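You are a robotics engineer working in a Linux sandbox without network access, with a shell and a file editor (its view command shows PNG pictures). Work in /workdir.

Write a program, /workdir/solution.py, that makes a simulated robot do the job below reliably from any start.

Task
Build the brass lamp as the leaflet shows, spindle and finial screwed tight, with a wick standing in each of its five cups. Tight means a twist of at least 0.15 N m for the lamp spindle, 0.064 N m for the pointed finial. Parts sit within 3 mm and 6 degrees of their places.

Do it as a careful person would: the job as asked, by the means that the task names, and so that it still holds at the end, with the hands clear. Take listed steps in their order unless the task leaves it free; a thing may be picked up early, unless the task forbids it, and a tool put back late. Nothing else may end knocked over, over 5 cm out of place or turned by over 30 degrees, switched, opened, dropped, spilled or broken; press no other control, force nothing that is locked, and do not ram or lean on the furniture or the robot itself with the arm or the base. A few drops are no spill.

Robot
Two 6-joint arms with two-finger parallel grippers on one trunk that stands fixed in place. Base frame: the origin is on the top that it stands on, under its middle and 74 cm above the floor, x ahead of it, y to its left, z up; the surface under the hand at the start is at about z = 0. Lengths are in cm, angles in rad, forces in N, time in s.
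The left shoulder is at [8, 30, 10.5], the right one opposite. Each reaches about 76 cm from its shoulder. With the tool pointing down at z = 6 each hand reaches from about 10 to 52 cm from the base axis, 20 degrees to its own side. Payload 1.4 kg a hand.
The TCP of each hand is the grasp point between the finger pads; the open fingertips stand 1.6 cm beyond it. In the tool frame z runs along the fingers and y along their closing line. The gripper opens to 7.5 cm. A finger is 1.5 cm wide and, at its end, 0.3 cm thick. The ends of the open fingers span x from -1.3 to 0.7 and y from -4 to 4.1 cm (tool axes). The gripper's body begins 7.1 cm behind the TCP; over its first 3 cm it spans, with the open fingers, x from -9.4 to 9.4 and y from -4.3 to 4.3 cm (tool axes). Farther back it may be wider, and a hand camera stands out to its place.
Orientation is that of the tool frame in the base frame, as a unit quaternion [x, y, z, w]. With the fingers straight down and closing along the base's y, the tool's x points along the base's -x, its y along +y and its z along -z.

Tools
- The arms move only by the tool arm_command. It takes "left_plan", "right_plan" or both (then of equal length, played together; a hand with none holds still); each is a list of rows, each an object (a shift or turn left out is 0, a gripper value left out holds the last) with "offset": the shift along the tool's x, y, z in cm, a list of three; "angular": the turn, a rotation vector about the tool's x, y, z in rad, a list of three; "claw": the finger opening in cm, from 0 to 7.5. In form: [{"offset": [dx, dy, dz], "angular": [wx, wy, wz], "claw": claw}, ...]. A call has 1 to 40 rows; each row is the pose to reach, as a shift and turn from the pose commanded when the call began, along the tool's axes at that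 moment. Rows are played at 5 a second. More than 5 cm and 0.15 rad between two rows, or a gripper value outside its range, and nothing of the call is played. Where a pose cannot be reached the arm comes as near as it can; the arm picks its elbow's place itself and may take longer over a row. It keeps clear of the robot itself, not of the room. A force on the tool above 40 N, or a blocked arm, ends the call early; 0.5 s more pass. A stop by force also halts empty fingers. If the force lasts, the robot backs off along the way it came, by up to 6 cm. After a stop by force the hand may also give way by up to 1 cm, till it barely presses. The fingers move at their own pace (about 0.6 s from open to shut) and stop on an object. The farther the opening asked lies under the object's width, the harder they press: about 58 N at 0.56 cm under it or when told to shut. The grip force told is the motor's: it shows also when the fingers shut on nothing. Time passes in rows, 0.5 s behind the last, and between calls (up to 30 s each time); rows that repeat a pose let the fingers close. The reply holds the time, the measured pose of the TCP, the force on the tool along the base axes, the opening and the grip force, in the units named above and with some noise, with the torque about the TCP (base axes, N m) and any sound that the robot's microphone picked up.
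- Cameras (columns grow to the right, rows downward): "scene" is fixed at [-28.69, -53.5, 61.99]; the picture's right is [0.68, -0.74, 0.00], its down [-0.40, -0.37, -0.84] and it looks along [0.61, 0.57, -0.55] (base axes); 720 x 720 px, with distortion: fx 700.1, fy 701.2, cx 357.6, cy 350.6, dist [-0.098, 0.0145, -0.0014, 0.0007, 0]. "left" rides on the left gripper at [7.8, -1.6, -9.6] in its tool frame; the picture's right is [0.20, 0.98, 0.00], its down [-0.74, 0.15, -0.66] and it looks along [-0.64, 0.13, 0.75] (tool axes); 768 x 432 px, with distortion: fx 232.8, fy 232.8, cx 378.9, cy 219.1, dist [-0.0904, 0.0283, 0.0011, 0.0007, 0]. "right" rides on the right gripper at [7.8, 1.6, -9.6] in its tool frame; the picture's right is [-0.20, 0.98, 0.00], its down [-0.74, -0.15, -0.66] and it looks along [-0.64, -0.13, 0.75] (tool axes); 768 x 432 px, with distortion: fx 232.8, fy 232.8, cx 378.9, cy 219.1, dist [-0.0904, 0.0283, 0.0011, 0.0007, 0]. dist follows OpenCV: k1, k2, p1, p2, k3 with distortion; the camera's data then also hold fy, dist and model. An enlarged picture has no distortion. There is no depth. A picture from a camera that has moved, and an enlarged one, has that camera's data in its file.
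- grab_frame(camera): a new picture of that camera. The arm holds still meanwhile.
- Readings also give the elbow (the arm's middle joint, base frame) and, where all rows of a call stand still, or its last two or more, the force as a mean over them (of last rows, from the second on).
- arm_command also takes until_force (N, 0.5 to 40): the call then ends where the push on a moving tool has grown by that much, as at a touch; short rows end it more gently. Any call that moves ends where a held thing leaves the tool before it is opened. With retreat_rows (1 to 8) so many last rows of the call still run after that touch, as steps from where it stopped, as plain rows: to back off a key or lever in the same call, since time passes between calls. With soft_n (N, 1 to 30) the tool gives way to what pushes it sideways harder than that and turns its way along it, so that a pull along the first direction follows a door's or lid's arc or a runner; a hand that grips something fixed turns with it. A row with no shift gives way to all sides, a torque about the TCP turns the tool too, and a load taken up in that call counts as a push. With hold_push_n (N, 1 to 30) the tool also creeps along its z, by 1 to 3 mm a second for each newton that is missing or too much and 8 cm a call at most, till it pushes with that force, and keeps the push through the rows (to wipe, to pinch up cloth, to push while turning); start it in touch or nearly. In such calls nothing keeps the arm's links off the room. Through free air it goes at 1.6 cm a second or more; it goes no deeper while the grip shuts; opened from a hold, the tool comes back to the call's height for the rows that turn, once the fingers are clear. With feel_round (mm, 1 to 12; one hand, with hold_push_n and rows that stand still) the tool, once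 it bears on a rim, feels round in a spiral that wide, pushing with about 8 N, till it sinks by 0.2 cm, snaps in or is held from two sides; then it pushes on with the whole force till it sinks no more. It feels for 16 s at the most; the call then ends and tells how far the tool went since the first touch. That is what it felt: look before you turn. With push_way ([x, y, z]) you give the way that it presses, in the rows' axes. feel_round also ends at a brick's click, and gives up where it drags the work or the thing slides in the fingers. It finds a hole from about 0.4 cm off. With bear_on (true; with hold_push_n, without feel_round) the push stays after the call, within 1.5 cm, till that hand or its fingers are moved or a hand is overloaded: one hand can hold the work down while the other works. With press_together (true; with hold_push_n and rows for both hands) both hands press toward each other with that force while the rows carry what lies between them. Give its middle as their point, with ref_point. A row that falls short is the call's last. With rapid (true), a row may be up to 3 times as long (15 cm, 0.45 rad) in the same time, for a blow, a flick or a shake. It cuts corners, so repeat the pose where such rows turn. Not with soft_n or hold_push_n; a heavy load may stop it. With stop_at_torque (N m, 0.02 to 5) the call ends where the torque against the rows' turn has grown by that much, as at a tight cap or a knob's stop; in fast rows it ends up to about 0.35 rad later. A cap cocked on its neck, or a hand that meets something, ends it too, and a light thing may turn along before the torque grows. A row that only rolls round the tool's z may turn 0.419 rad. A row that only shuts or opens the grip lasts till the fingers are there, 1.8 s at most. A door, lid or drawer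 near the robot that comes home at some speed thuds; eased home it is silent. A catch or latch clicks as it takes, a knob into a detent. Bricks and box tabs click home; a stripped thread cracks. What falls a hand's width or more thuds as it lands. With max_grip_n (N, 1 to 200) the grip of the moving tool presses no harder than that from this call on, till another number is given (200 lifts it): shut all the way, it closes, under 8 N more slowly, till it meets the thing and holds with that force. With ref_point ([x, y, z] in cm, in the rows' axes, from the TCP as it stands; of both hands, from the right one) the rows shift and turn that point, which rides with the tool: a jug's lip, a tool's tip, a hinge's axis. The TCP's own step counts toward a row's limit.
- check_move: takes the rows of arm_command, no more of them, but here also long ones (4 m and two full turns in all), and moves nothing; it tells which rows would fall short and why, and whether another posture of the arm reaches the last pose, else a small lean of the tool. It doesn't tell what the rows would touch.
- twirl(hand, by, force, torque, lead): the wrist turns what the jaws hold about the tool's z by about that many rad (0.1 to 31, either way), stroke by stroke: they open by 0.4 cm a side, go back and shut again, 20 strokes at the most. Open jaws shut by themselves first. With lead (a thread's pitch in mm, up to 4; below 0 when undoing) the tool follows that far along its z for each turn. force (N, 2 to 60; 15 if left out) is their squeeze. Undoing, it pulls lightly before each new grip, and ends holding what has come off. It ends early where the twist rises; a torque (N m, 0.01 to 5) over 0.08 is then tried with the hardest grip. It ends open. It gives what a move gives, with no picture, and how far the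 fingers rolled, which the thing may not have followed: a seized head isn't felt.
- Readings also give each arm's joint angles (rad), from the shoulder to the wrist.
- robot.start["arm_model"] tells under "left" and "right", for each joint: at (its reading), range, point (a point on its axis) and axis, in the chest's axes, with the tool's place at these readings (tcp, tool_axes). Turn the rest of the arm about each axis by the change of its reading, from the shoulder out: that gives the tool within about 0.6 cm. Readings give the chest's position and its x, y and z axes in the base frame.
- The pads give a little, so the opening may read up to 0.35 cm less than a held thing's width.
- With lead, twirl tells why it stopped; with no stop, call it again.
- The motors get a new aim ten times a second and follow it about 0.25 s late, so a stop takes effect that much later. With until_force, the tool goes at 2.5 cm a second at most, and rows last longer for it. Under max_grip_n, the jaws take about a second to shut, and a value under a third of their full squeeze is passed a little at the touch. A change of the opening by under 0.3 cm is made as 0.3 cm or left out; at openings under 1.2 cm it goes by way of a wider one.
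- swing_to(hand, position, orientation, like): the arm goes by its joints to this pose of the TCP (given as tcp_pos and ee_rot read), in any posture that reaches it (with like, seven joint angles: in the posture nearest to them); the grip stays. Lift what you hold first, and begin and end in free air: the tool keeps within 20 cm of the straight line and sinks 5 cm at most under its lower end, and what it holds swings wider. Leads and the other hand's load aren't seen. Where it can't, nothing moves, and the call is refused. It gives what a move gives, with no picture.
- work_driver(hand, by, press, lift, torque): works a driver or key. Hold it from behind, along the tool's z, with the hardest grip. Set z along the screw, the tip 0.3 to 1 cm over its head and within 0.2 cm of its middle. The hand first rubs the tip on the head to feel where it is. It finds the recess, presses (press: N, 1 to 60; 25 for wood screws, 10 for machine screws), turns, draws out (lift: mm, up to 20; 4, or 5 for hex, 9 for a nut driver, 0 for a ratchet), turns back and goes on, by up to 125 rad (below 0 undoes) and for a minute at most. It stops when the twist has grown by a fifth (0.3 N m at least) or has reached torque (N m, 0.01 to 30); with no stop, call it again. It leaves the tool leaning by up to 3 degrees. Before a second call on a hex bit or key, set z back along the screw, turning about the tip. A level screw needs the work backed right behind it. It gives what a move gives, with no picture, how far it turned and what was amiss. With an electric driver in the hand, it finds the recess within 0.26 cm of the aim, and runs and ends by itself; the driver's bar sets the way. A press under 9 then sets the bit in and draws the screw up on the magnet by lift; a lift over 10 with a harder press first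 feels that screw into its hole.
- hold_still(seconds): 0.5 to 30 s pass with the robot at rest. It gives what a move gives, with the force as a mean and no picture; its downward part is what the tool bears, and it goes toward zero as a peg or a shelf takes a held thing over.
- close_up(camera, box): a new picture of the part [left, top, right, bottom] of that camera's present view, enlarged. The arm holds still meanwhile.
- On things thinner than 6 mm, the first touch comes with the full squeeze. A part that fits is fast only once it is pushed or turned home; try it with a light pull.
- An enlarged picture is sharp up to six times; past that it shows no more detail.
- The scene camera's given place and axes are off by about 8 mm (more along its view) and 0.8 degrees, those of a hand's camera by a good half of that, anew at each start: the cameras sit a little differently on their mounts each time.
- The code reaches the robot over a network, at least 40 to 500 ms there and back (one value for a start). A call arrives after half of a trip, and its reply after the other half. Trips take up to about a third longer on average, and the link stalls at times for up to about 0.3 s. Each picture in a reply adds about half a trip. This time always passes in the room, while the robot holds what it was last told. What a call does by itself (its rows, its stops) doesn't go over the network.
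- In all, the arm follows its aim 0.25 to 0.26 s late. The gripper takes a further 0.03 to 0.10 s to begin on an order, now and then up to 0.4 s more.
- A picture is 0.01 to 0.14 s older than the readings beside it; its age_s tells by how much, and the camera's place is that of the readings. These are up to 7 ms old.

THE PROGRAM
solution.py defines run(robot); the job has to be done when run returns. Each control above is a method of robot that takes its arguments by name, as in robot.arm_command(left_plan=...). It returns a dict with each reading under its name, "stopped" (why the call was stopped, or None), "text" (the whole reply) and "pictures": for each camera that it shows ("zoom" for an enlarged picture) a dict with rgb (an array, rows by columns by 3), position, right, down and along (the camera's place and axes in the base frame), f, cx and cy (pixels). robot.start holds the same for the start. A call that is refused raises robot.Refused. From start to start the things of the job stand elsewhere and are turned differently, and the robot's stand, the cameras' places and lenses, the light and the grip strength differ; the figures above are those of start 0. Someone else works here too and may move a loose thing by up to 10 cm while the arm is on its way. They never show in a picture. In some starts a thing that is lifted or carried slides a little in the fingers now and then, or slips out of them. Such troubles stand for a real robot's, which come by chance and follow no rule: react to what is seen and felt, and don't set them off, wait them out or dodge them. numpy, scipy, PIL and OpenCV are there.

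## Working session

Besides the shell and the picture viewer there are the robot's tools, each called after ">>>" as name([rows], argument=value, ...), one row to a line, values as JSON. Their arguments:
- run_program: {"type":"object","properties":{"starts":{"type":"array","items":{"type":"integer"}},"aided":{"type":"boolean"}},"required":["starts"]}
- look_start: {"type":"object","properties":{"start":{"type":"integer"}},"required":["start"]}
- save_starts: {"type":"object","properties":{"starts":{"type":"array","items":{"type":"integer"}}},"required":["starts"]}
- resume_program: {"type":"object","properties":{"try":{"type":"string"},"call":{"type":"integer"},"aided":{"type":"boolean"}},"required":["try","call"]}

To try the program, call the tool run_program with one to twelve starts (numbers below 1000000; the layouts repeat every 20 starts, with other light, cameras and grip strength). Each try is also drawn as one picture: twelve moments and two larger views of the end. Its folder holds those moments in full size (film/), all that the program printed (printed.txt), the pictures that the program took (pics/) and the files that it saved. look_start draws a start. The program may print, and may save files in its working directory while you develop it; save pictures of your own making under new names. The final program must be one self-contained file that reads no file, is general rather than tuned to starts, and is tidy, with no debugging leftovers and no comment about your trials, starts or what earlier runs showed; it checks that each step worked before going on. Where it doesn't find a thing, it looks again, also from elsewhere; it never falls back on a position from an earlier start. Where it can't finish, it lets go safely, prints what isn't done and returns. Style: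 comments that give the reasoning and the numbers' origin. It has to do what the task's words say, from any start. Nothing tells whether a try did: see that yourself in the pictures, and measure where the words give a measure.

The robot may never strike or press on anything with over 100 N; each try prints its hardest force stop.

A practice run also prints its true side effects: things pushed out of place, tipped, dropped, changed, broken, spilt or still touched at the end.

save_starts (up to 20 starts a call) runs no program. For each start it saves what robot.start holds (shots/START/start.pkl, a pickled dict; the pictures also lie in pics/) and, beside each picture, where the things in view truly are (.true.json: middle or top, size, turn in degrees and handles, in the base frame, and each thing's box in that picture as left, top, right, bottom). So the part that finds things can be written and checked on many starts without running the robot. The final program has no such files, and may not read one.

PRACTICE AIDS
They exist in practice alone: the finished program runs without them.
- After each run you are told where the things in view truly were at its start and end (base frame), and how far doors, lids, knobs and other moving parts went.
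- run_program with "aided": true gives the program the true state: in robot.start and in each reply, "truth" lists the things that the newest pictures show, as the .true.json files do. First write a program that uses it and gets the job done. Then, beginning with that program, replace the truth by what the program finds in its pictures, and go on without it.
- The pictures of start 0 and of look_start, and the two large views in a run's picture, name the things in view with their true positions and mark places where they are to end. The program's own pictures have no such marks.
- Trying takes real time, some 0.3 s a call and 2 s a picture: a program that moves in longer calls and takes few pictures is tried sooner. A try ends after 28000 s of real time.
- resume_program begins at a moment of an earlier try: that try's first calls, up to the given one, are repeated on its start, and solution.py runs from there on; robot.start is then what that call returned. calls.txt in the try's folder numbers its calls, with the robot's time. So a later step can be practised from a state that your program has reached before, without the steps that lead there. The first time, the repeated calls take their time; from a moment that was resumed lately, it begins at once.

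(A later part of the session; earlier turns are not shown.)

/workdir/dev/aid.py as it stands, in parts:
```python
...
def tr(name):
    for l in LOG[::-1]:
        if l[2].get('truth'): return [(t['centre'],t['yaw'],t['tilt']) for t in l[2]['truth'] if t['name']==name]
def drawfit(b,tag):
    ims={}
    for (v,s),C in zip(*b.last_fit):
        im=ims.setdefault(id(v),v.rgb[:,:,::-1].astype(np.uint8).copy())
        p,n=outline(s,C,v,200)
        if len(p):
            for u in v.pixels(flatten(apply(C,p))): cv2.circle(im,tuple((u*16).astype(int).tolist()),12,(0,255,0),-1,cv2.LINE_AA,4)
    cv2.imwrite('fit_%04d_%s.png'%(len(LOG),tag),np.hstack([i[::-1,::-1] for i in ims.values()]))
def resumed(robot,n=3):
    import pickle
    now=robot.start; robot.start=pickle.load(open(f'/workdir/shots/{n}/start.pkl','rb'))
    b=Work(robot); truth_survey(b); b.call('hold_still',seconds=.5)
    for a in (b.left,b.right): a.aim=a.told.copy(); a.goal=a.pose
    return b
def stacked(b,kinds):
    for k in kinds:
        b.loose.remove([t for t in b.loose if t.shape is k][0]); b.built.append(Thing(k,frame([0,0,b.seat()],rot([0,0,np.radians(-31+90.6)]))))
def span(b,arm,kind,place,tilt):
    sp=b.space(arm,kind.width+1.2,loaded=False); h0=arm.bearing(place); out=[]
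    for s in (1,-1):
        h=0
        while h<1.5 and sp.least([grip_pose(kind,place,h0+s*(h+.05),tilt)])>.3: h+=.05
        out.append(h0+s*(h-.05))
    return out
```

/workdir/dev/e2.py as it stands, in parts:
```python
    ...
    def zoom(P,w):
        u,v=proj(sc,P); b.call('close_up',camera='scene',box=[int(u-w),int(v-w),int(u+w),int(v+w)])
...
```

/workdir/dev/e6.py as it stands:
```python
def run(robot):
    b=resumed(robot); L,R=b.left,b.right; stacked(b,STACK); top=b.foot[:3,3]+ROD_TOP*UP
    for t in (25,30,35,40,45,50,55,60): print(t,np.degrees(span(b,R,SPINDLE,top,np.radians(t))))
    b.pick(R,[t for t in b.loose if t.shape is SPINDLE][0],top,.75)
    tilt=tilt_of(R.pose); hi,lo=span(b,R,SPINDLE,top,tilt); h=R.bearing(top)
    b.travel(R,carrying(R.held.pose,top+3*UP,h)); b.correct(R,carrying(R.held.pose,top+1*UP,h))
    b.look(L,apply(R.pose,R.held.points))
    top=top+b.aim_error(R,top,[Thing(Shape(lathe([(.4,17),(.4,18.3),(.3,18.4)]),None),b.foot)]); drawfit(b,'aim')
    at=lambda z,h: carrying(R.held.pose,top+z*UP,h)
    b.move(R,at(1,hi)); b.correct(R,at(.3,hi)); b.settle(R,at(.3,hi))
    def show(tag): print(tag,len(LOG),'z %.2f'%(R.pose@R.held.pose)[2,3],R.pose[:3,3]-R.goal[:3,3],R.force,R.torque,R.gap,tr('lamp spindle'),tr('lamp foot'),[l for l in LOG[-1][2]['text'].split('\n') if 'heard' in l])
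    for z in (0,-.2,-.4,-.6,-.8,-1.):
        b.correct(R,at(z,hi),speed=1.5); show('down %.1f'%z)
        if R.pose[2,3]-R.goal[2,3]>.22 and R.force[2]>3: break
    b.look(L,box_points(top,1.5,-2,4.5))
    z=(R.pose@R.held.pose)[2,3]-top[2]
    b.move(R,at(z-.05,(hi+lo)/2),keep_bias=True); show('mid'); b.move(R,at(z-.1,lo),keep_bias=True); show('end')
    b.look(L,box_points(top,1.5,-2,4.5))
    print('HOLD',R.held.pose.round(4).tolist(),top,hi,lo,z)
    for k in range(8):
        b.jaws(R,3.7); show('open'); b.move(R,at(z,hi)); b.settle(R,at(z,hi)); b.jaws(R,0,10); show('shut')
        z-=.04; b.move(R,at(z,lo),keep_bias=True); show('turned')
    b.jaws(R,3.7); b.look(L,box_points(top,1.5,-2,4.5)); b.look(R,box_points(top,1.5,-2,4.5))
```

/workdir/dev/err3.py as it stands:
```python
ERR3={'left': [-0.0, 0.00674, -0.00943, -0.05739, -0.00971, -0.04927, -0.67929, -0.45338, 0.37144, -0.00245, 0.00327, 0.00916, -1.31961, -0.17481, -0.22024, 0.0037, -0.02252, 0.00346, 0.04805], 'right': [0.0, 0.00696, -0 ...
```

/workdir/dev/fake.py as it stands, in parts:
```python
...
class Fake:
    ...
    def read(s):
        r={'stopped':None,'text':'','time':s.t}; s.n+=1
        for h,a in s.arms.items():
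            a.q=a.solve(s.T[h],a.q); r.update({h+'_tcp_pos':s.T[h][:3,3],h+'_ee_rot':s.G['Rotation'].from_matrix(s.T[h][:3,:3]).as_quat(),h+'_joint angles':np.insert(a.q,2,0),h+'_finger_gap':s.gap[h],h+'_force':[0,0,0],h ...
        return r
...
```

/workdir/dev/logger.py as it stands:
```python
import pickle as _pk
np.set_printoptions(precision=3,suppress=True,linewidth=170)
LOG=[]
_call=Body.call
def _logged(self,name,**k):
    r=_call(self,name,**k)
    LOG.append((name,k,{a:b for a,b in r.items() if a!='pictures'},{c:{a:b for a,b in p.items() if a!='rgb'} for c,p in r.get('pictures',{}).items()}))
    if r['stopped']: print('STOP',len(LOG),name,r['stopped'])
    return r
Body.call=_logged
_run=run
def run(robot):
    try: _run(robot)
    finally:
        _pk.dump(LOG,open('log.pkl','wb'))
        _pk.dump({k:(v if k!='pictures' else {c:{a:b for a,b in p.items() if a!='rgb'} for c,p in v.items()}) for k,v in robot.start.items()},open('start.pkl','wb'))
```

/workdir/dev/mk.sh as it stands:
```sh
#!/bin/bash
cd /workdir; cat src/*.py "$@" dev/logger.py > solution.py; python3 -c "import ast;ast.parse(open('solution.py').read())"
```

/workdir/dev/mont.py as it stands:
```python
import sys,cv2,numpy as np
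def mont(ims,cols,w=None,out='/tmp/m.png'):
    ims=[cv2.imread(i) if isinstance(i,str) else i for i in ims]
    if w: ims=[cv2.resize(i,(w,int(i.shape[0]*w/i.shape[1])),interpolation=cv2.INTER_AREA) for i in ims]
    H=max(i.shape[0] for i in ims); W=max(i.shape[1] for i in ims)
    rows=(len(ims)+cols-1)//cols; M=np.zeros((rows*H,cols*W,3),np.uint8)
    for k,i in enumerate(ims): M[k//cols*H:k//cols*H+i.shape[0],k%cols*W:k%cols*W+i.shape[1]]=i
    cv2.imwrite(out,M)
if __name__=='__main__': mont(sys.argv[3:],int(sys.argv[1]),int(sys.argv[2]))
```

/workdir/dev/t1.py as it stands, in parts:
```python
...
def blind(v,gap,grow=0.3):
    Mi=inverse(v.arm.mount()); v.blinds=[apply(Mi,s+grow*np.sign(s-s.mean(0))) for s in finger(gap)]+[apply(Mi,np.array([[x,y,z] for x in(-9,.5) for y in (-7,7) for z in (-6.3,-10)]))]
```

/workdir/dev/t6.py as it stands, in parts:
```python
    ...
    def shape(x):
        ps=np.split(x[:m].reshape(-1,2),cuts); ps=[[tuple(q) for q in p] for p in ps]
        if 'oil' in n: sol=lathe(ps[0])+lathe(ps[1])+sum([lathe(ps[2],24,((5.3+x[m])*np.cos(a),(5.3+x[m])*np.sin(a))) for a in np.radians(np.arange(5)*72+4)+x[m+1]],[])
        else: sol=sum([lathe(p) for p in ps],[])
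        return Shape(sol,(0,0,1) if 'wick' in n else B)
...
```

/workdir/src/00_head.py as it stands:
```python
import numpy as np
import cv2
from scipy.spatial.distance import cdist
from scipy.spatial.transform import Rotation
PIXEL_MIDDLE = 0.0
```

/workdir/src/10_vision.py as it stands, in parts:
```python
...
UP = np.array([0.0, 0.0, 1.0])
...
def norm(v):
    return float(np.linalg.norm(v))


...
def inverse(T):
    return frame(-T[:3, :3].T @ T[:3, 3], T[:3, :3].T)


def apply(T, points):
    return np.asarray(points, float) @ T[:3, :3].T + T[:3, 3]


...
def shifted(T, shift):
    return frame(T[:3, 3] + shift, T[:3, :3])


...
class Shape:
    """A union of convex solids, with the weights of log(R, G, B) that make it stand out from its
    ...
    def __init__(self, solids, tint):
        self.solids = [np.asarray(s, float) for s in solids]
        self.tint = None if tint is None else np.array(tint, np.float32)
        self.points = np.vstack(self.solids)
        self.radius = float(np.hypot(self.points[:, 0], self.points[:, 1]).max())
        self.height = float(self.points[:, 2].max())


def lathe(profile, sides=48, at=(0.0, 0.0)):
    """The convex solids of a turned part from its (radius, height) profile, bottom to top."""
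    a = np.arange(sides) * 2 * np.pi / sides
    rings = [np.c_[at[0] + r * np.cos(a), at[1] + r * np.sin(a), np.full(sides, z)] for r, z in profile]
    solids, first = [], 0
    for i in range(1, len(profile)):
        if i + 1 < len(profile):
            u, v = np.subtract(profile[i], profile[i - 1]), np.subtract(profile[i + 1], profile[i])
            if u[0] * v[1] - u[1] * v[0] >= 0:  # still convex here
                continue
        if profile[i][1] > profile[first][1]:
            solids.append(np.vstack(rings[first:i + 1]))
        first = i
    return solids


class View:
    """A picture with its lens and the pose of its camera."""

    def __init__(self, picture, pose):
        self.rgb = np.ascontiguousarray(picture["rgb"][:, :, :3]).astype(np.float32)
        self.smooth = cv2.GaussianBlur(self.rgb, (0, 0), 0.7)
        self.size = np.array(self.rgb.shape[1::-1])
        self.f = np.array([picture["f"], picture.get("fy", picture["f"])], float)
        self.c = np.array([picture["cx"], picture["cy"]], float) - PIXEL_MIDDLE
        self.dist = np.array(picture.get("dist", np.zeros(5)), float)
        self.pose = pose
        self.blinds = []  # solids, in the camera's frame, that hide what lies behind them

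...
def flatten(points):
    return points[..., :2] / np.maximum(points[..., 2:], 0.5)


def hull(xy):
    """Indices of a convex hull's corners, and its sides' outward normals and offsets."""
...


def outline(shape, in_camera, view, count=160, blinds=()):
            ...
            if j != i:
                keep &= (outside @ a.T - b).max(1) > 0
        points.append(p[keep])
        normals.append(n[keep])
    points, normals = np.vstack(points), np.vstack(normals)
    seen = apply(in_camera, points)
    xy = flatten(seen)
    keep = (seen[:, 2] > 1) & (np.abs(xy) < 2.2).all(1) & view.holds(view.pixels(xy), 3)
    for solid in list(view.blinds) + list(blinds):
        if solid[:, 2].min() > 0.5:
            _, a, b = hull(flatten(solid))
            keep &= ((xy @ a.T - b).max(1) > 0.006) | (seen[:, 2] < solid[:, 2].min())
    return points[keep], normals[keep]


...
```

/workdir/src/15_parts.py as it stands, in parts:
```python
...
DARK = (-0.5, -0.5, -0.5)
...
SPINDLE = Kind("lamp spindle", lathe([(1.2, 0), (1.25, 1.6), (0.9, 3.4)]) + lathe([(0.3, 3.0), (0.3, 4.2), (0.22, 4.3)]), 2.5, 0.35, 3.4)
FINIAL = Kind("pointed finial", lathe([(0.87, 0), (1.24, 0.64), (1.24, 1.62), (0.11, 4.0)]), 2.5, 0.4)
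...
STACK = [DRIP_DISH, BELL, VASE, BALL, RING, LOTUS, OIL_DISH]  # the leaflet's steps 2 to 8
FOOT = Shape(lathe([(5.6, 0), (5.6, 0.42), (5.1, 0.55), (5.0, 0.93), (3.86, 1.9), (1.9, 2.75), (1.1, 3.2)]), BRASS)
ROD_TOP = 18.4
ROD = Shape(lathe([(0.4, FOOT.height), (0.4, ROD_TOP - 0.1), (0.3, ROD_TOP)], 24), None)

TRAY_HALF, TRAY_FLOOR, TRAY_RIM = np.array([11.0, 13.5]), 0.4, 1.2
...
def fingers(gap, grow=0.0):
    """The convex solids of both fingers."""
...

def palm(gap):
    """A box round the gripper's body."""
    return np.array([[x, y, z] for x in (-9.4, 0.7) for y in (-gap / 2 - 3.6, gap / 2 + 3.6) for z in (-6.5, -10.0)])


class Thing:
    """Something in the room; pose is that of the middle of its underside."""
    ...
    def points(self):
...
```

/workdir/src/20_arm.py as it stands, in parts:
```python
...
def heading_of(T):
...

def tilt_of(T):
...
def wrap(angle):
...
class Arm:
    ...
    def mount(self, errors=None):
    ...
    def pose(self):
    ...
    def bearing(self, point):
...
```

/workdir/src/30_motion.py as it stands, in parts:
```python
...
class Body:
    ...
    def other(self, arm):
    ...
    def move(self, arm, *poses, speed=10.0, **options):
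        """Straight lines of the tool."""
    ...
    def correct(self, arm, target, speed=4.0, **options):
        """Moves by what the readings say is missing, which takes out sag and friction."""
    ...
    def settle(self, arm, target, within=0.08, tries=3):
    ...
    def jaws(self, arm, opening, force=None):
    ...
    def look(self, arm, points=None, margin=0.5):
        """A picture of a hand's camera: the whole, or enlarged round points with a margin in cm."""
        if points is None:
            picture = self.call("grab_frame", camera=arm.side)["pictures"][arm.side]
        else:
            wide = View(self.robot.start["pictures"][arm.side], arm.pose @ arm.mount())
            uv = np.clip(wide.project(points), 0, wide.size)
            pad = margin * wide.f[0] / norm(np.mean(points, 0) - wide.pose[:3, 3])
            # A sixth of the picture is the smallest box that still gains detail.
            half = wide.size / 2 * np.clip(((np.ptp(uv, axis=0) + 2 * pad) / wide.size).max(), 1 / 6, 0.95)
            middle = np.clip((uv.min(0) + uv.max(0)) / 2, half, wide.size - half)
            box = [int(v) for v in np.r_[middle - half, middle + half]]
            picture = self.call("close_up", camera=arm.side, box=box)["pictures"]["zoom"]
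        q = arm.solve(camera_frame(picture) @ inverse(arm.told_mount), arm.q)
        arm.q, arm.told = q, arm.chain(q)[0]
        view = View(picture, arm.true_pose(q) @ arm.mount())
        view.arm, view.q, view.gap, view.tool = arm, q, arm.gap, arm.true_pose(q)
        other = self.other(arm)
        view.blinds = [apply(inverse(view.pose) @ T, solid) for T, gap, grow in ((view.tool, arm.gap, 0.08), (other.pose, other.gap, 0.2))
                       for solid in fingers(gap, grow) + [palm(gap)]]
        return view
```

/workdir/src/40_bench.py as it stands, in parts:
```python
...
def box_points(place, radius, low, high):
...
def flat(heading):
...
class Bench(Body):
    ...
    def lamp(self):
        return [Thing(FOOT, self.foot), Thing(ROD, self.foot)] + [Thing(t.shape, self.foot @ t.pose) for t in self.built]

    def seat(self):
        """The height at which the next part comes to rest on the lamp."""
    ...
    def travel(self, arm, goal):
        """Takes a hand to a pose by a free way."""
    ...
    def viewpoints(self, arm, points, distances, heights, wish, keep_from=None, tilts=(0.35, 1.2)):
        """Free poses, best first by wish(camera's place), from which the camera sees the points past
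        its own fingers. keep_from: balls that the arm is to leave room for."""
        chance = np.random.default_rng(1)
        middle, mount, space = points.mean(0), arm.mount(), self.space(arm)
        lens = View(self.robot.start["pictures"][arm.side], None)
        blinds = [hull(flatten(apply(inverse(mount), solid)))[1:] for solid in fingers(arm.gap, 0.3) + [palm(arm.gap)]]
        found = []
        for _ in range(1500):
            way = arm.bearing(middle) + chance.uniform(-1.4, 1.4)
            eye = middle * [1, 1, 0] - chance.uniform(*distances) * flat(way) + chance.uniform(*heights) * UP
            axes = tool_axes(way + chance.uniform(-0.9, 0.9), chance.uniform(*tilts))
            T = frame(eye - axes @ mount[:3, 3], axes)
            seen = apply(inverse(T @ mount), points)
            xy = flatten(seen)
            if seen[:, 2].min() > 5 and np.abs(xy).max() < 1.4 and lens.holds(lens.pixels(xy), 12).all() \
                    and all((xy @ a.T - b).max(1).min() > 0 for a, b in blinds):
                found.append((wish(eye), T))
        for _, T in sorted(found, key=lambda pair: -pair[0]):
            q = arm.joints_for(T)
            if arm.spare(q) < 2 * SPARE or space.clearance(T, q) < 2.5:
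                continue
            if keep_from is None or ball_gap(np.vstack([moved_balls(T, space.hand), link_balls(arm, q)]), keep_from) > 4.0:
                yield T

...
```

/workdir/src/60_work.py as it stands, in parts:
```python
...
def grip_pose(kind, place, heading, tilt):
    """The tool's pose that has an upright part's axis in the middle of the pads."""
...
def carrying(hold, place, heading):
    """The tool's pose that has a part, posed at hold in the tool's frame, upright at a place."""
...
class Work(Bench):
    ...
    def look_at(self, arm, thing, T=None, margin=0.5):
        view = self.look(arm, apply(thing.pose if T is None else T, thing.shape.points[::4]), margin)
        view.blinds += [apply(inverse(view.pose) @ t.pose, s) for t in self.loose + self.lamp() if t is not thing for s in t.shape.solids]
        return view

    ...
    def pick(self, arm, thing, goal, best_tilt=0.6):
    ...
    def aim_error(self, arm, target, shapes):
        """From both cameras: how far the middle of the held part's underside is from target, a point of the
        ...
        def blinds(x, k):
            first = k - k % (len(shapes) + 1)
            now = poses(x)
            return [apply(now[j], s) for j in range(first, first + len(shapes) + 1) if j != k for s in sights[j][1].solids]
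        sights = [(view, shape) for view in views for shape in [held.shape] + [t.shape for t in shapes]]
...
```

```bash
cd /workdir; head -32 runs/010_start3/printed.txt | cut -c1-190 | sed 's/\[(\[33.3, 1.9, 9.2\], 36.0, 0)\] \[\]//'; python3 - <<'E'
import sys,glob; sys.path.insert(0,'dev')
from mont import mont
import cv2
P=sorted(glob.glob('runs/010_start3/pics/*zoom.png')); Fi=sorted(glob.glob('runs/010_start3/fit*.png'))
a=[cv2.imread(Fi[-1])[:,:768],cv2.imread(Fi[-1])[:,768:]]+[cv2.imread(f)[::-1,::-1] for f in P[-4:]]
mont(a,3,600)
E
```

```text
25 [89.569  9.355]
30 [98.164 -2.104]
35 [103.893  -7.833]
40 [106.758 -10.698]
45 [109.623 -10.698]
50 [112.488  -4.969]
55 [112.488  -2.104]
60 [112.488  -2.104]
grasp lamp spindle [12.356 38.   ]
place lamp spindle [ 0.281  0.015 -0.017  0.055] [0.758]
place lamp spindle [-0.234  0.113 -0.105 -0.005] [0.6]
shut 2.43
hold lamp spindle [-0.142  0.042 -0.124  0.     0.035 -0.     0.015] [0.643]
aim [ 0.059  0.006 -0.06   0.005  0.006 -0.005 -0.056  0.121  0.002 -0.079  0.125 -0.048] [0.769 0.949 0.572 0.659] [ 81 118  59 144]
down 0.0 25 z 18.49 [-0.022  0.041  0.089] [2.6 0.1 0.6] [-0.01  0.03  0.01] 2.43 [([33.5, 1.9, 20.6], -171.0, 3)] 
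down -0.2 26 z 18.20 [-0.03  -0.085 -0.008] [2.3 1.6 0.9] [0.   0.03 0.02] 2.43 [([33.4, 1.8, 20.3], -171.0, 3)] 
down -0.4 27 z 18.00 [ 0.01  -0.047 -0.005] [1.7 0.9 0.7] [-0.06  0.01  0.02] 2.43 [([33.4, 1.9, 20.1], -171.0, 3)] 
down -0.6 28 z 17.83 [-0.039 -0.069  0.02 ] [2.5 0.  2.4] [-0.09  0.08  0.04] 2.44 [([33.3, 1.9, 19.9], -170.0, 0)] 
down -0.8 29 z 17.78 [-0.08   0.002  0.177] [ 1.1 -0.3  4.4] [-0.12  0.09 -0.01] 2.43 [([33.3, 1.9, 19.9], -170.0, 0)] 
down -1.0 30 z 17.73 [-0.092  0.041  0.314] [ 0.8 -2.   8.1] [-0.15 -0.14 -0.03] 2.43 [([33.3, 1.9, 19.9], -170.0, 0)] 
mid 32 z 17.72 [-0.005  0.047  0.031] [-2.9 -3.4  4.3] [-0.16 -0.1   0.1 ] 2.43 [([33.3, 1.9, 19.9], 134.0, 0)] 
end 33 z 17.69 [0.022 0.05  0.059] [-1.9 -2.7  1. ] [-0.18  0.21  0.06] 2.43 [([33.3, 1.9, 19.9], 77.0, 0)] 
HOLD [[-0.7588, -0.0461, -0.6497, 0.6701], [-0.0676, 0.9977, 0.0081, 0.0424], [0.6478, 0.0501, -0.7601, 1.6907], [0.0, 0.0, 0.0, 1.0]] [33.244  2.021 18.402] 1.863280849591527 -0.13671915040
open 35 z 17.70 [0.086 0.174 0.066] [-0.78 -2.34 -0.84] [-0.03  0.04  0.01] 3.73 [([33.3, 1.9, 19.9], 77.0, 0)] 
shut 40 z 17.43 [-0.112 -0.013 -0.296] [2.32 1.31 0.92] [ 0.05 -0.04  0.01] 2.48 [([33.3, 1.9, 19.9], 78.0, 0)] 
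turned 41 z 17.43 [-0.045  0.042 -0.266] [ 2.  -2.1 -0.5] [-0.13  0.08  0.09] 2.48 [([33.3, 1.9, 19.8], -35.0, 0)] 
open 42 z 17.59 [-0.071  0.164 -0.107] [ 0.61 -0.81 -2.43] [ 0.02  0.03 -0.02] 3.67 [([33.3, 1.9, 19.8], -36.0, 0)] 
shut 47 z 17.75 [-0.045  0.082  0.063] [-1.73 -0.17 -0.19] [ 0.09 -0.06 -0.03] 2.46 [([33.3, 1.9, 19.8], -36.0, 0)] 
turned 48 z 17.71 [0.147 0.011 0.064] [ 1.1 -3.7 -0.6] [-0.06  0.07  0.06] 2.44 [([33.3, 1.9, 19.8], -148.0, 0)] 
open 49 z 17.74 [0.023 0.104 0.091] [ 1.    0.4  -0.79] [-0.05 -0.01  0.01] 3.65 [([33.3, 1.9, 19.8], -148.0, 0)] 
shut 53 z 17.53 [ 0.039 -0.083 -0.112] [-0.9  -0.26  0.29] [ 0.06 -0.08  0.  ] 2.44 [([33.3, 1.9, 19.8], -148.0, 0)] 
turned 54 z 17.52 [-0.01   0.002 -0.088] [2.2 1.  0.6] [-0.14  0.08  0.06] 2.43 [([33.3, 1.9, 19.7], 99.0, 0)] 
```

View /tmp/m.png

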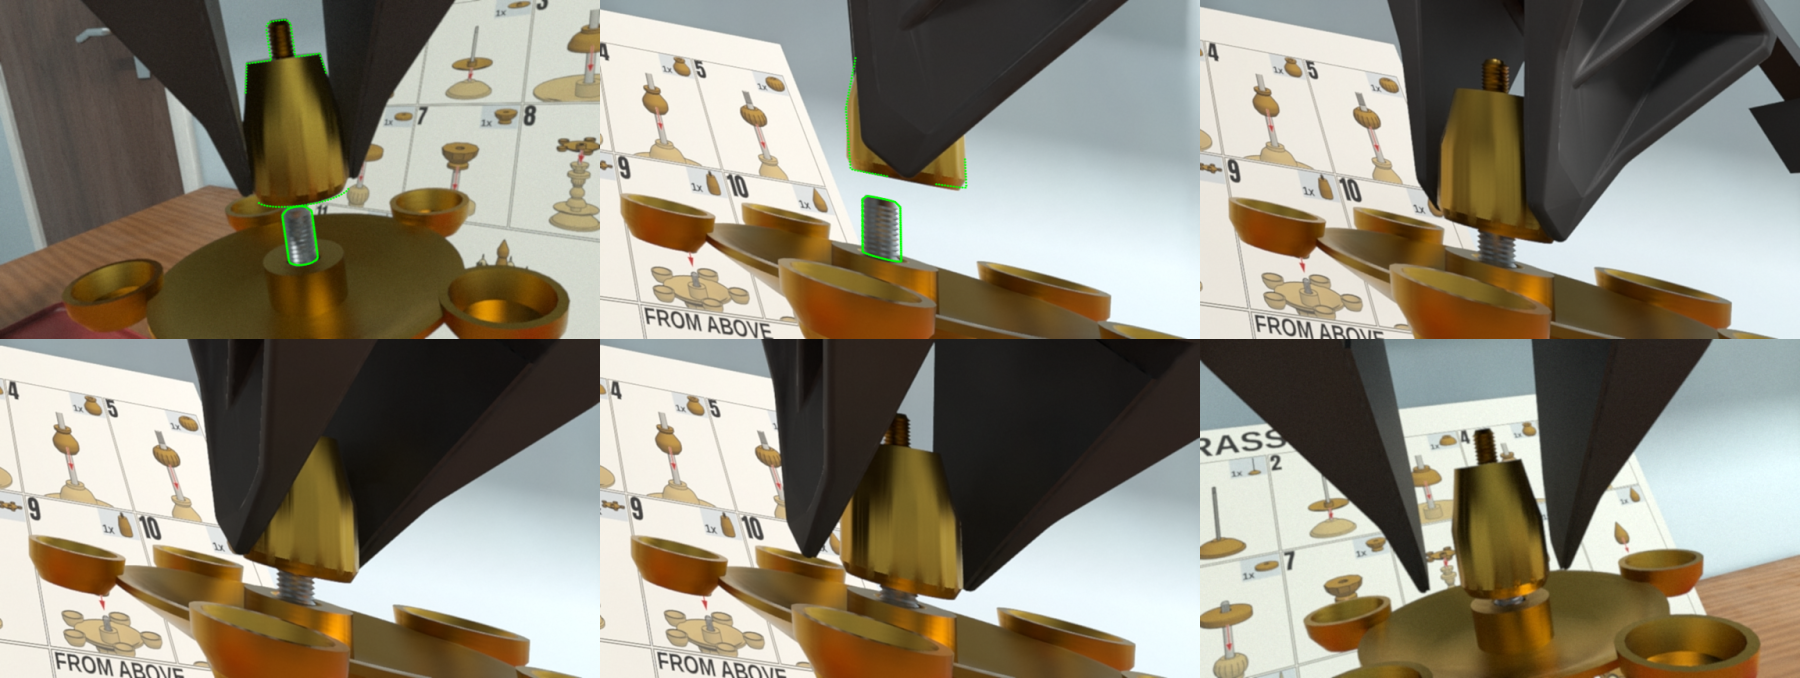

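```bash
cd /workdir; tail -4 runs/010_start3/calls.txt; cat > dev/e7.py <<'E'
def run(robot):
    b=resumed(robot); L,R=b.left,b.right; stacked(b,STACK); top=np.array([33.3,1.97,0]); hi,lo=1.86,-.13
    at=lambda z,h: grip_pose(SPINDLE,top+z*UP,h,np.radians(40))
    y=lambda n:[t[1] for t in tr(n)]
    def show(tag): print(tag,len(LOG),(R.pose[:3,3]-R.goal[:3,3]).round(2),R.force,R.torque,R.gap,LOG[-1][2]['right_grasp_force'],tr('lamp spindle')[0][:2],y('five-cup oil dish'),y('wide ring'),tr('lamp foot'),[l for l in LOG[-1][2]['text'].split('\n') if 'heard' in l])
    z=17.45
    b.look(L)
    for k,N in enumerate([6]*12+[8,10,14,20,30]):
        b.move(R,at(z,hi)); b.settle(R,at(z,hi),.12,2); b.jaws(R,0,N)
        z=max(17.05,z-.04)
        if k<8: b.move(R,at(z,lo),keep_bias=True)
        else:
            for w in (.25,.5,1): b.move(R,at(z,hi+w*(lo-hi)),keep_bias=True); (show('  part') if w<1 and k>9 else 0)
        show('turned %d N'%N)
        b.jaws(R,3.5)
        if k in (8,11,16): b.look(L,box_points(top+17*UP,1.5,-1,2)); b.look(L)
        print('   open',tr('lamp spindle')[0][:2]) if k>9 else 0
E
dev/mk.sh dev/err3.py dev/aid.py dev/e7.py
```

```text
321 432.3 s arm_command
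322 433.6 s arm_command
323 433.8 s close_up
324 434.1 s close_up
```

>>> resume_program(try="runs/010_start3", call=322, aided=true)

```text
start 3: the program ran to its end; ended at 694 s after 115 calls; force stops 0; side effects: none; picture: runs/011_start3/film.png
truly, at the start (base frame, cm): lamp foot middle [33.3, 1.9, 9.2], turned 37.0 degrees; drip dish middle [33.8, 34.3, 1.2], turned -88.0 degrees; bell piece middle [24.4, 19.5, 1.5], turned -88.0 degrees; vase piece middle [36.4, 19.5, 2.0], turned -88.0 degrees; fluted ball middle [23.0, 35.5, 1.4], turned -88.0 degrees; wide ring middle [23.9, 27.5, 1.0], turned -88.0 degrees; lotus piece middle [31.7, 24.6, 1.5], turned -88.0 degrees; five-cup oil dish middle [35.5, -30.3, 1.1], turned -86.0 degrees; ghee wick middle [23.6, -15.4, 1.9], turned 94.0 degrees; ghee wick middle [24.0, -20.3, 1.9], turned 94.0 degrees; ghee wick middle [24.4, -25.3, 1.9], turned 94.0 degrees; ghee wick middle [24.8, -30.3, 1.9], turned 94.0 degrees; ghee wick middle [25.2, -35.3, 1.9], turned 94.0 degrees; lamp spindle middle [37.4, -15.8, 2.6], turned 94.0 degrees; pointed finial middle [30.9, -16.3, 2.4], turned 94.0 degrees; red tray middle [31.6, -24.8, 0.6], turned -86.0 degrees
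truly, at the end (base frame, cm): lamp foot middle [33.3, 1.9, 9.2], turned 36.0 degrees; drip dish middle [33.3, 1.9, 4.0], turned -150.0 degrees; bell piece middle [33.3, 1.9, 5.9], turned -69.0 degrees; vase piece middle [33.3, 1.9, 8.6], turned -120.0 degrees; fluted ball middle [33.3, 1.9, 11.2], turned 178.0 degrees; wide ring middle [33.3, 1.9, 12.8], turned -157.0 degrees; lotus piece middle [33.3, 1.9, 14.5], turned -130.0 degrees; five-cup oil dish middle [33.6, 2.3, 16.3], turned -40.0 degrees; ghee wick middle [23.6, -15.4, 1.9], turned 94.0 degrees; ghee wick middle [24.0, -20.3, 1.9], turned 94.0 degrees; ghee wick middle [24.4, -25.3, 1.9], turned 94.0 degrees; ghee wick middle [24.8, -30.3, 1.9], turned 94.0 degrees; ghee wick middle [25.2, -35.3, 1.9], turned 94.0 degrees; lamp spindle middle [33.3, 1.9, 19.1], turned 163.0 degrees; pointed finial middle [30.9, -16.3, 2.4], turned 94.0 degrees; red tray middle [30.1, 27.7, 0.6], turned -88.0 degrees
  open ([33.3, 1.9, 19.1], -164.0)
  part 81 [-0.15  0.12 -0.11] [1.5 0.5 2.2] [ 0.03 -0.08  0.09] 2.5 7.1 ([33.3, 1.9, 19.1], -164.0) [-32.0] [-150.0] [([33.3, 1.9, 9.2], 36.0, 0)] []
  part 82 [-0.11  0.06 -0.12] [0.7 1.6 1.1] [-0.01 -0.03  0.12] 2.48 6.5 ([33.3, 1.9, 19.1], -164.0) [-32.0] [-151.0] [([33.3, 1.9, 9.2], 36.0, 0)] []
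turned 8 N 83 [ 0.03 -0.   -0.02] [ 0.5 -2.  -0.2] [0.03 0.   0.12] 2.47 5.9 ([33.3, 1.9, 19.1], -164.0) [-32.0] [-151.0] [([33.3, 1.9, 9.2], 36.0, 0)] []
   open ([33.3, 1.9, 19.1], -164.0)
  part 88 [-0.14  0.14  0.04] [1.3 0.6 2.5] [0.   0.06 0.09] 2.46 10.3 ([33.3, 1.9, 19.1], -169.0) [-33.0] [-151.0] [([33.3, 1.9, 9.2], 36.0, 0)] []
  part 89 [0.03 0.22 0.06] [3.7 2.6 1.1] [0.   0.03 0.09] 2.44 9.2 ([33.3, 1.9, 19.1], -171.0) [-33.0] [-151.0] [([33.3, 1.9, 9.2], 36.0, 0)] []
turned 10 N 90 [0.02 0.05 0.09] [ 1.4 -2.4 -0.3] [-0.02  0.04  0.09] 2.43 8.2 ([33.3, 1.9, 19.1], -171.0) [-34.0] [-152.0] [([33.3, 1.9, 9.2], 36.0, 0)] []
   open ([33.3, 1.9, 19.1], -171.0)
  part 95 [-0.01  0.27 -0.01] [2.3 1.9 0.8] [ 0.02 -0.09  0.11] 2.44 14.3 ([33.3, 1.9, 19.1], -178.0) [-34.0] [-152.0] [([33.3, 1.9, 9.2], 36.0, 0)] []
  part 96 [-0.1   0.1  -0.01] [3.7 0.9 0. ] [0.03 0.11 0.19] 2.46 14.9 ([33.3, 1.9, 19.1], -179.0) [-34.0] [-152.0] [([33.3, 1.9, 9.2], 36.0, 0)] []
turned 14 N 97 [-0.14  0.02 -0.  ] [-0.1 -2.7  0.2] [0.06 0.03 0.23] 2.47 15.8 ([33.3, 1.9, 19.1], 178.0) [-35.0] [-153.0] [([33.3, 1.9, 9.2], 36.0, 0)] []
   open ([33.3, 1.9, 19.1], 178.0)
  part 102 [-0.06  0.24  0.02] [1.3 1.1 0.8] [ 0.02 -0.01  0.2 ] 2.46 17.5 ([33.3, 1.9, 19.1], 178.0) [-35.0] [-153.0] [([33.3, 1.9, 9.2], 36.0, 0)] []
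  part 103 [-0.1   0.07 -0.  ] [2.4 1.1 0.6] [-0.03  0.03  0.21] 2.46 17.5 ([33.3, 1.9, 19.1], 177.0) [-36.0] [-154.0] [([33.3, 1.9, 9.2], 36.0, 0)] []
turned 20 N 104 [-0.09 -0.02 -0.01] [-0.5 -2.3  0.6] [-0.06 -0.01  0.23] 2.47 18.9 ([33.3, 1.9, 19.1], 175.0) [-37.0] [-155.0] [([33.3, 1.9, 9.2], 36.0, 0)] []
   open ([33.3, 1.9, 19.1], 175.0)
  part 110 [-0.15  0.03  0.05] [ 2.2 -0.6  3.2] [-0.02 -0.04  0.34] 2.46 28.7 ([33.3, 1.9, 19.1], 167.0) [-38.0] [-155.0] [([33.3, 1.9, 9.2], 36.0, 0)] []
  part 111 [-0.01  0.13  0.05] [3.4 1.  1.1] [-0.04  0.1   0.31] 2.44 27.0 ([33.3, 1.9, 19.1], 166.0) [-39.0] [-156.0] [([33.3, 1.9, 9.2], 36.0, 0)] []
turned 30 N 112 [0.08 0.02 0.03] [ 1.9 -3.7 -0.2] [0.06 0.14 0.32] 2.43 26.7 ([33.3, 1.9, 19.1], 163.0) [-40.0] [-157.0] [([33.3, 1.9, 9.2], 36.0, 0)] []
   open ([33.3, 1.9, 19.1], 163.0)
```

```bash
cd /workdir; head -22 runs/011_start3/printed.txt | cut -c1-150; python3 - <<'E'
import pickle,numpy as np
log=pickle.load(open('/workdir/runs/011_start3/log.pkl','rb'))
print([t for t in log[-1][2]['truth'] if 'spindle' in t['name'] or 'oil' in t['name']])
print([t for t in log[100][2]['truth'] if 'spindle' in t['name']])
E
```

```text
turned 6 N 6 [-0.11  0.02  0.03] [ 0.6 -2.3 -0.8] [0.04 0.   0.08] 2.5 7.3 ([33.3, 1.9, 19.5], 143.0) [-31.0] [-149.0] [([33.3, 1.9, 9.2], 36.0, 0)] [
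turned 6 N 11 [-0.05 -0.01  0.02] [ 0.  -2.3 -0.9] [-0.03  0.03  0.04] 2.44 5.4 ([33.3, 1.9, 19.5], 36.0) [-31.0] [-149.0] [([33.3, 1.9, 9.2], 36.0, 0
turned 6 N 16 [-0.16  0.02 -0.2 ] [ 0.  -2.9 -0.1] [-0.11  0.04  0.05] 2.46 6.5 ([33.3, 1.9, 19.4], -76.0) [-31.0] [-149.0] [([33.3, 1.9, 9.2], 36.0, 
turned 6 N 21 [-0.01  0.04  0.01] [ 0.  -3.3 -0.1] [0.   0.03 0.04] 2.5 7.2 ([33.3, 1.9, 19.4], 173.0) [-31.0] [-149.0] [([33.3, 1.9, 9.2], 36.0, 0)] 
turned 6 N 26 [-0.11  0.02 -0.08] [ 1.1 -2.7  0.2] [0.04 0.02 0.03] 2.44 5.0 ([33.3, 1.9, 19.4], 67.0) [-31.0] [-149.0] [([33.3, 1.9, 9.2], 36.0, 0)] 
turned 6 N 32 [-0.14  0.02 -0.22] [ 0.4 -2.9  0.7] [ 0.07 -0.01  0.02] 2.47 6.6 ([33.3, 1.9, 19.3], -45.0) [-31.0] [-149.0] [([33.3, 1.9, 9.2], 36.0, 
turned 6 N 38 [-0.04  0.04 -0.03] [ 1.1 -2.3  0. ] [-0.02  0.04  0.02] 2.48 7.2 ([33.3, 1.9, 19.3], -155.0) [-31.0] [-150.0] [([33.3, 1.9, 9.2], 36.0,
turned 6 N 43 [-0.05  0.02  0.01] [ 1.1 -2.5  0.6] [-0.02  0.03  0.06] 2.44 4.8 ([33.3, 1.9, 19.2], 98.0) [-31.0] [-150.0] [([33.3, 1.9, 9.2], 36.0, 0
turned 6 N 50 [-0.14  0.04  0.  ] [ 0.9 -1.7  0. ] [-0.05  0.03  0.04] 2.46 6.7 ([33.3, 1.9, 19.2], -15.0) [-31.0] [-150.0] [([33.3, 1.9, 9.2], 36.0, 
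turned 6 N 59 [-0.14  0.05  0.  ] [-0.8 -3.4 -0.3] [0.04 0.   0.04] 2.5 6.9 ([33.3, 1.9, 19.2], -123.0) [-31.0] [-150.0] [([33.3, 1.9, 9.2], 36.0, 0)]
  part 64 [-0.14  0.09  0.01] [1.2 1.3 2.4] [-0.04 -0.04  0.05] 2.44 5.7 ([33.3, 1.9, 19.2], -148.0) [-31.0] [-150.0] [([33.3, 1.9, 9.2], 36.0, 0)] []
  part 65 [-0.1   0.04 -0.05] [1.4 1.3 1.1] [-0.06 -0.05  0.11] 2.5 8.0 ([33.3, 1.9, 19.1], -160.0) [-31.0] [-150.0] [([33.3, 1.9, 9.2], 36.0, 0)] []
turned 6 N 66 [-0.07  0.01  0.04] [-0.8 -2.9 -0.2] [0.04 0.08 0.08] 2.48 7.5 ([33.3, 1.9, 19.1], -163.0) [-31.0] [-150.0] [([33.3, 1.9, 9.2], 36.0, 0)
   open ([33.3, 1.9, 19.1], -163.0)
  part 72 [-0.14  0.18 -0.17] [2.6 1.9 1.9] [ 0.05 -0.1   0.1 ] 2.5 6.2 ([33.3, 1.9, 19.1], -163.0) [-32.0] [-150.0] [([33.3, 1.9, 9.2], 36.0, 0)] []
  part 73 [-0.13  0.06 -0.16] [0.9 1.7 1.2] [-0.06 -0.03  0.14] 2.5 6.5 ([33.3, 1.9, 19.1], -163.0) [-32.0] [-150.0] [([33.3, 1.9, 9.2], 36.0, 0)] []
turned 6 N 74 [0.09 0.03 0.03] [ 1.4 -2.8 -1.7] [0.02 0.05 0.05] 2.48 5.8 ([33.3, 1.9, 19.1], -164.0) [-32.0] [-150.0] [([33.3, 1.9, 9.2], 36.0, 0)] [
   open ([33.3, 1.9, 19.1], -164.0)
  part 81 [-0.15  0.12 -0.11] [1.5 0.5 2.2] [ 0.03 -0.08  0.09] 2.5 7.1 ([33.3, 1.9, 19.1], -164.0) [-32.0] [-150.0] [([33.3, 1.9, 9.2], 36.0, 0)] []
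  part 82 [-0.11  0.06 -0.12] [0.7 1.6 1.1] [-0.01 -0.03  0.12] 2.48 6.5 ([33.3, 1.9, 19.1], -164.0) [-32.0] [-151.0] [([33.3, 1.9, 9.2], 36.0, 0)] []
turned 8 N 83 [ 0.03 -0.   -0.02] [ 0.5 -2.  -0.2] [0.03 0.   0.12] 2.47 5.9 ([33.3, 1.9, 19.1], -164.0) [-32.0] [-151.0] [([33.3, 1.9, 9.2], 36.0, 0)
   open ([33.3, 1.9, 19.1], -164.0)
[{'name': 'five-cup oil dish', 'centre': [33.6, 2.3, 16.3], 'size': [12.6, 12.1, 1.4], 'yaw': -40.0, 'tilt': 0, 'foot_top_z': [15.6, 17.0]}, {'name': 'lamp spindle', 'centre': [33.3, 1.9, 19.1], 'size': [2.5, 2.5, 4.3], 'yaw': 163.0, 'tilt': 0, 'foot_top_z': [17.0, 21.3]}]
[{'name': 'lamp spindle', 'centre': [33.3, 1.9, 19.1], 'size': [2.5, 2.5, 4.3], 'yaw': 178.0, 'tilt': 0, 'foot_top_z': [17.0, 21.3]}]
```

```bash
cd /workdir; python3 - <<'E'
s=open('src/10_vision.py').read()
s=s.replace('''        self.height = float(self.points[:, 2].max())
''','''        self.height = float(self.points[:, 2].max())
        self.middle = (self.points.min(0) + self.points.max(0)) / 2
        self.bound = float(np.linalg.norm(self.points - self.middle, axis=1).max())
        self.faces = None

    def hides(self, eye, points, grow=0.07):
        """Which of the points (own frame) lie behind or in the shape, grown a little, as seen from eye."""
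        ways = points - eye
        nearest = np.clip(ways @ (self.middle - eye) / (ways ** 2).sum(1), 0, 1)
        near = np.linalg.norm(eye + nearest[:, None] * ways - self.middle, axis=1) < self.bound + grow
        hidden = np.zeros(len(points), bool)
        if near.any():
            if self.faces is None:
                self.faces = [np.unique(ConvexHull(s, qhull_options="QJ").equations.round(4), axis=0) for s in self.solids]
            for faces in self.faces:
                rate = ways[near] @ faces[:, :3].T + 1e-12
                crossing = (grow - faces[:, 3] - faces[:, :3] @ eye) / rate
                enters, leaves = np.where(rate < 0, crossing, 0).max(1), np.where(rate > 0, crossing, 1).min(1)
                hidden[near] |= np.maximum(enters, 0) < np.minimum(leaves, 1)
        return hidden
''')
s=s.replace("        self.blinds = []  # solids, in the camera's frame, that hide what lies behind them","        self.blinds = []  # (shape, its pose in the camera's frame) of what may hide other things")
s=s.replace('''    for solid in list(view.blinds) + list(blinds):
        if solid[:, 2].min() > 0.5:
            _, a, b = hull(flatten(solid))
            keep &= ((xy @ a.T - b).max(1) > 0.006) | (seen[:, 2] < solid[:, 2].min())
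    return points[keep], normals[keep]''','''    for blind, pose in list(view.blinds) + list(blinds):
        if keep.any():
            back = inverse(pose)
            keep[keep] = ~blind.hides(back[:3, 3], apply(back, seen[keep]))
    return points[keep], normals[keep]''')
s=s.replace('qhull_options="QJ"','').replace('ConvexHull(s, )','ConvexHull(s)')
open('src/10_vision.py','w').write(s)
s=open('src/00_head.py').read()
s=s.replace("from scipy.spatial.distance","from scipy.spatial import ConvexHull\nfrom scipy.spatial.distance")
open('src/00_head.py','w').write(s)
s=open('src/15_parts.py').read()
s=s.replace('''def palm(gap):
    """A box round the gripper's body."""
    return np.array([[x, y, z] for x in (-9.4, 0.7) for y in (-gap / 2 - 3.6, gap / 2 + 3.6) for z in (-6.5, -10.0)])
''','''def gripper(gap, grow=0.0):
    """The fingers, and a box round the body behind them."""
    body = [[x, y, z] for x in (-9.4, 0.7) for y in (-gap / 2 - 3.6, gap / 2 + 3.6) for z in (-6.4, -10.0)]
    return Shape(fingers(gap, grow) + [body], DARK)
''')
s=s.replace('''ROD = Shape(lathe([(0.4, FOOT.height), (0.4, ROD_TOP - 0.1), (0.3, ROD_TOP)], 24), None)
''','''

def rod(low):
    """The part of the rod that is bare. It mirrors the room, so it has no colour of its own."""
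    return Shape(lathe([(0.4, min(low, ROD_TOP - 0.2)), (0.4, ROD_TOP - 0.1), (0.3, ROD_TOP)], 24), None)

''')
open('src/15_parts.py','w').write(s)
s=open('src/30_motion.py').read()
s=s.replace('''        view.blinds = [apply(inverse(view.pose) @ T, solid) for T, gap, grow in ((view.tool, arm.gap, 0.08), (other.pose, other.gap, 0.2))
                       for solid in fingers(gap, grow) + [palm(gap)]]
''','''        view.blinds = [(gripper(arm.gap), inverse(arm.mount())), (gripper(other.gap, 0.12), inverse(view.pose) @ other.pose)]
''')
open('src/30_motion.py','w').write(s)
s=open('src/40_bench.py').read()
s=s.replace("fingers(arm.gap, 0.3) + [palm(arm.gap)]","gripper(arm.gap, 0.3).solids").replace("Thing(ROD, self.foot)","Thing(rod(self.seat()), self.foot)")
open('src/40_bench.py','w').write(s)
s=open('src/60_work.py').read()
s=s.replace("[apply(inverse(view.pose) @ t.pose, s) for t in self.loose + self.lamp() if t is not thing for s in t.shape.solids]","[(t.shape, inverse(view.pose) @ t.pose) for t in self.loose + self.lamp() if t is not thing]")
s=s.replace("[apply(now[j], s) for j in range(first, first + len(shapes) + 1) if j != k for s in sights[j][1].solids]","[(sights[j][1], now[j]) for j in range(first, first + len(shapes) + 1) if j != k]")
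open('src/60_work.py','w').write(s)
E
cat > dev/e8.py <<'E'
def run(robot):
    b=resumed(robot); L,R=b.left,b.right; stacked(b,STACK+[SPINDLE]); top=b.foot[:3,3]+21.3*UP
    b.move(R,shifted(R.goal,-4*flat(heading_of(R.goal))+3*UP))
    for t in (35,40,45,50,55,60): print(t,np.degrees(span(b,R,FINIAL,top,np.radians(t))))
    b.pick(R,[t for t in b.loose if t.shape is FINIAL][0],top,.8)
    tilt=tilt_of(R.pose); hi,lo=span(b,R,FINIAL,top+.5*UP,tilt); h=R.bearing(top)
    b.travel(R,carrying(R.held.pose,top+3*UP,h)); b.correct(R,carrying(R.held.pose,top+1*UP,h))
    top=top+b.aim_error(R,top,b.lamp()[-1:]); drawfit(b,'aim')
    at=lambda z,h: carrying(R.held.pose,top+z*UP,h)
    b.move(R,at(.5,hi)); b.settle(R,at(.3,hi))
    y=lambda n:[t[1] for t in tr(n)]
    def show(tag): print(tag,len(LOG),(R.pose[:3,3]-R.goal[:3,3]).round(2),R.force,R.torque[2],[(t['foot_top_z'][0],t['yaw'],t['tilt']) for t in LOG[-1][2]['truth'] if 'finial' in t['name']],y('lamp spindle'),y('lamp foot'),[l for l in LOG[-1][2]['text'].split('\n') if 'heard' in l])
    for z in (0,-.2,-.4,-.6,-.8,-1.):
        b.correct(R,at(z,hi),speed=1.5); show('down %.1f'%z)
        if R.pose[2,3]-R.goal[2,3]>.15 and R.force[2]>3: break
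    b.look(L,box_points(top,1.5,-2,4.5))
    z=(R.pose@R.held.pose)[2,3]-top[2]
    b.move(R,at(z-.1,lo),keep_bias=True); show('end')
    at=lambda z,h: grip_pose(FINIAL,top+z*UP,h,np.radians(48)); hi,lo=span(b,R,FINIAL,top-.4*UP,np.radians(48)); z=-.45
    Ns=[8,10,14,14,20,30,45,58]; N=6; still=0
    for k in range(36):
        b.jaws(R,3.5); y0=y('pointed finial')[0]; b.move(R,at(z,hi)); b.settle(R,at(z,hi),.12,2); b.jaws(R,0,N)
        z=max(-.85,z-.03); b.move(R,at(z,lo),keep_bias=True); show('turned %d'%N)
        if 'heard' in LOG[-1][2]['text']: break
        if still or abs(wrap(np.radians(y('pointed finial')[0]-y0)))<.2:
            if not still: b.jaws(R,3.5); b.look(L,box_points(top,1.5,-2,4.5)); b.look(R,box_points(top,1.5,-2,4.5))
            still=1
            if not Ns: break
            N=Ns.pop(0)
    b.jaws(R,3.5)
E
dev/mk.sh dev/err3.py dev/aid.py dev/e8.py; tail -4 runs/011_start3/calls.txt
```

```text
434 691.7 s arm_command
435 693.0 s arm_command
436 693.2 s close_up
437 693.5 s grab_frame
```

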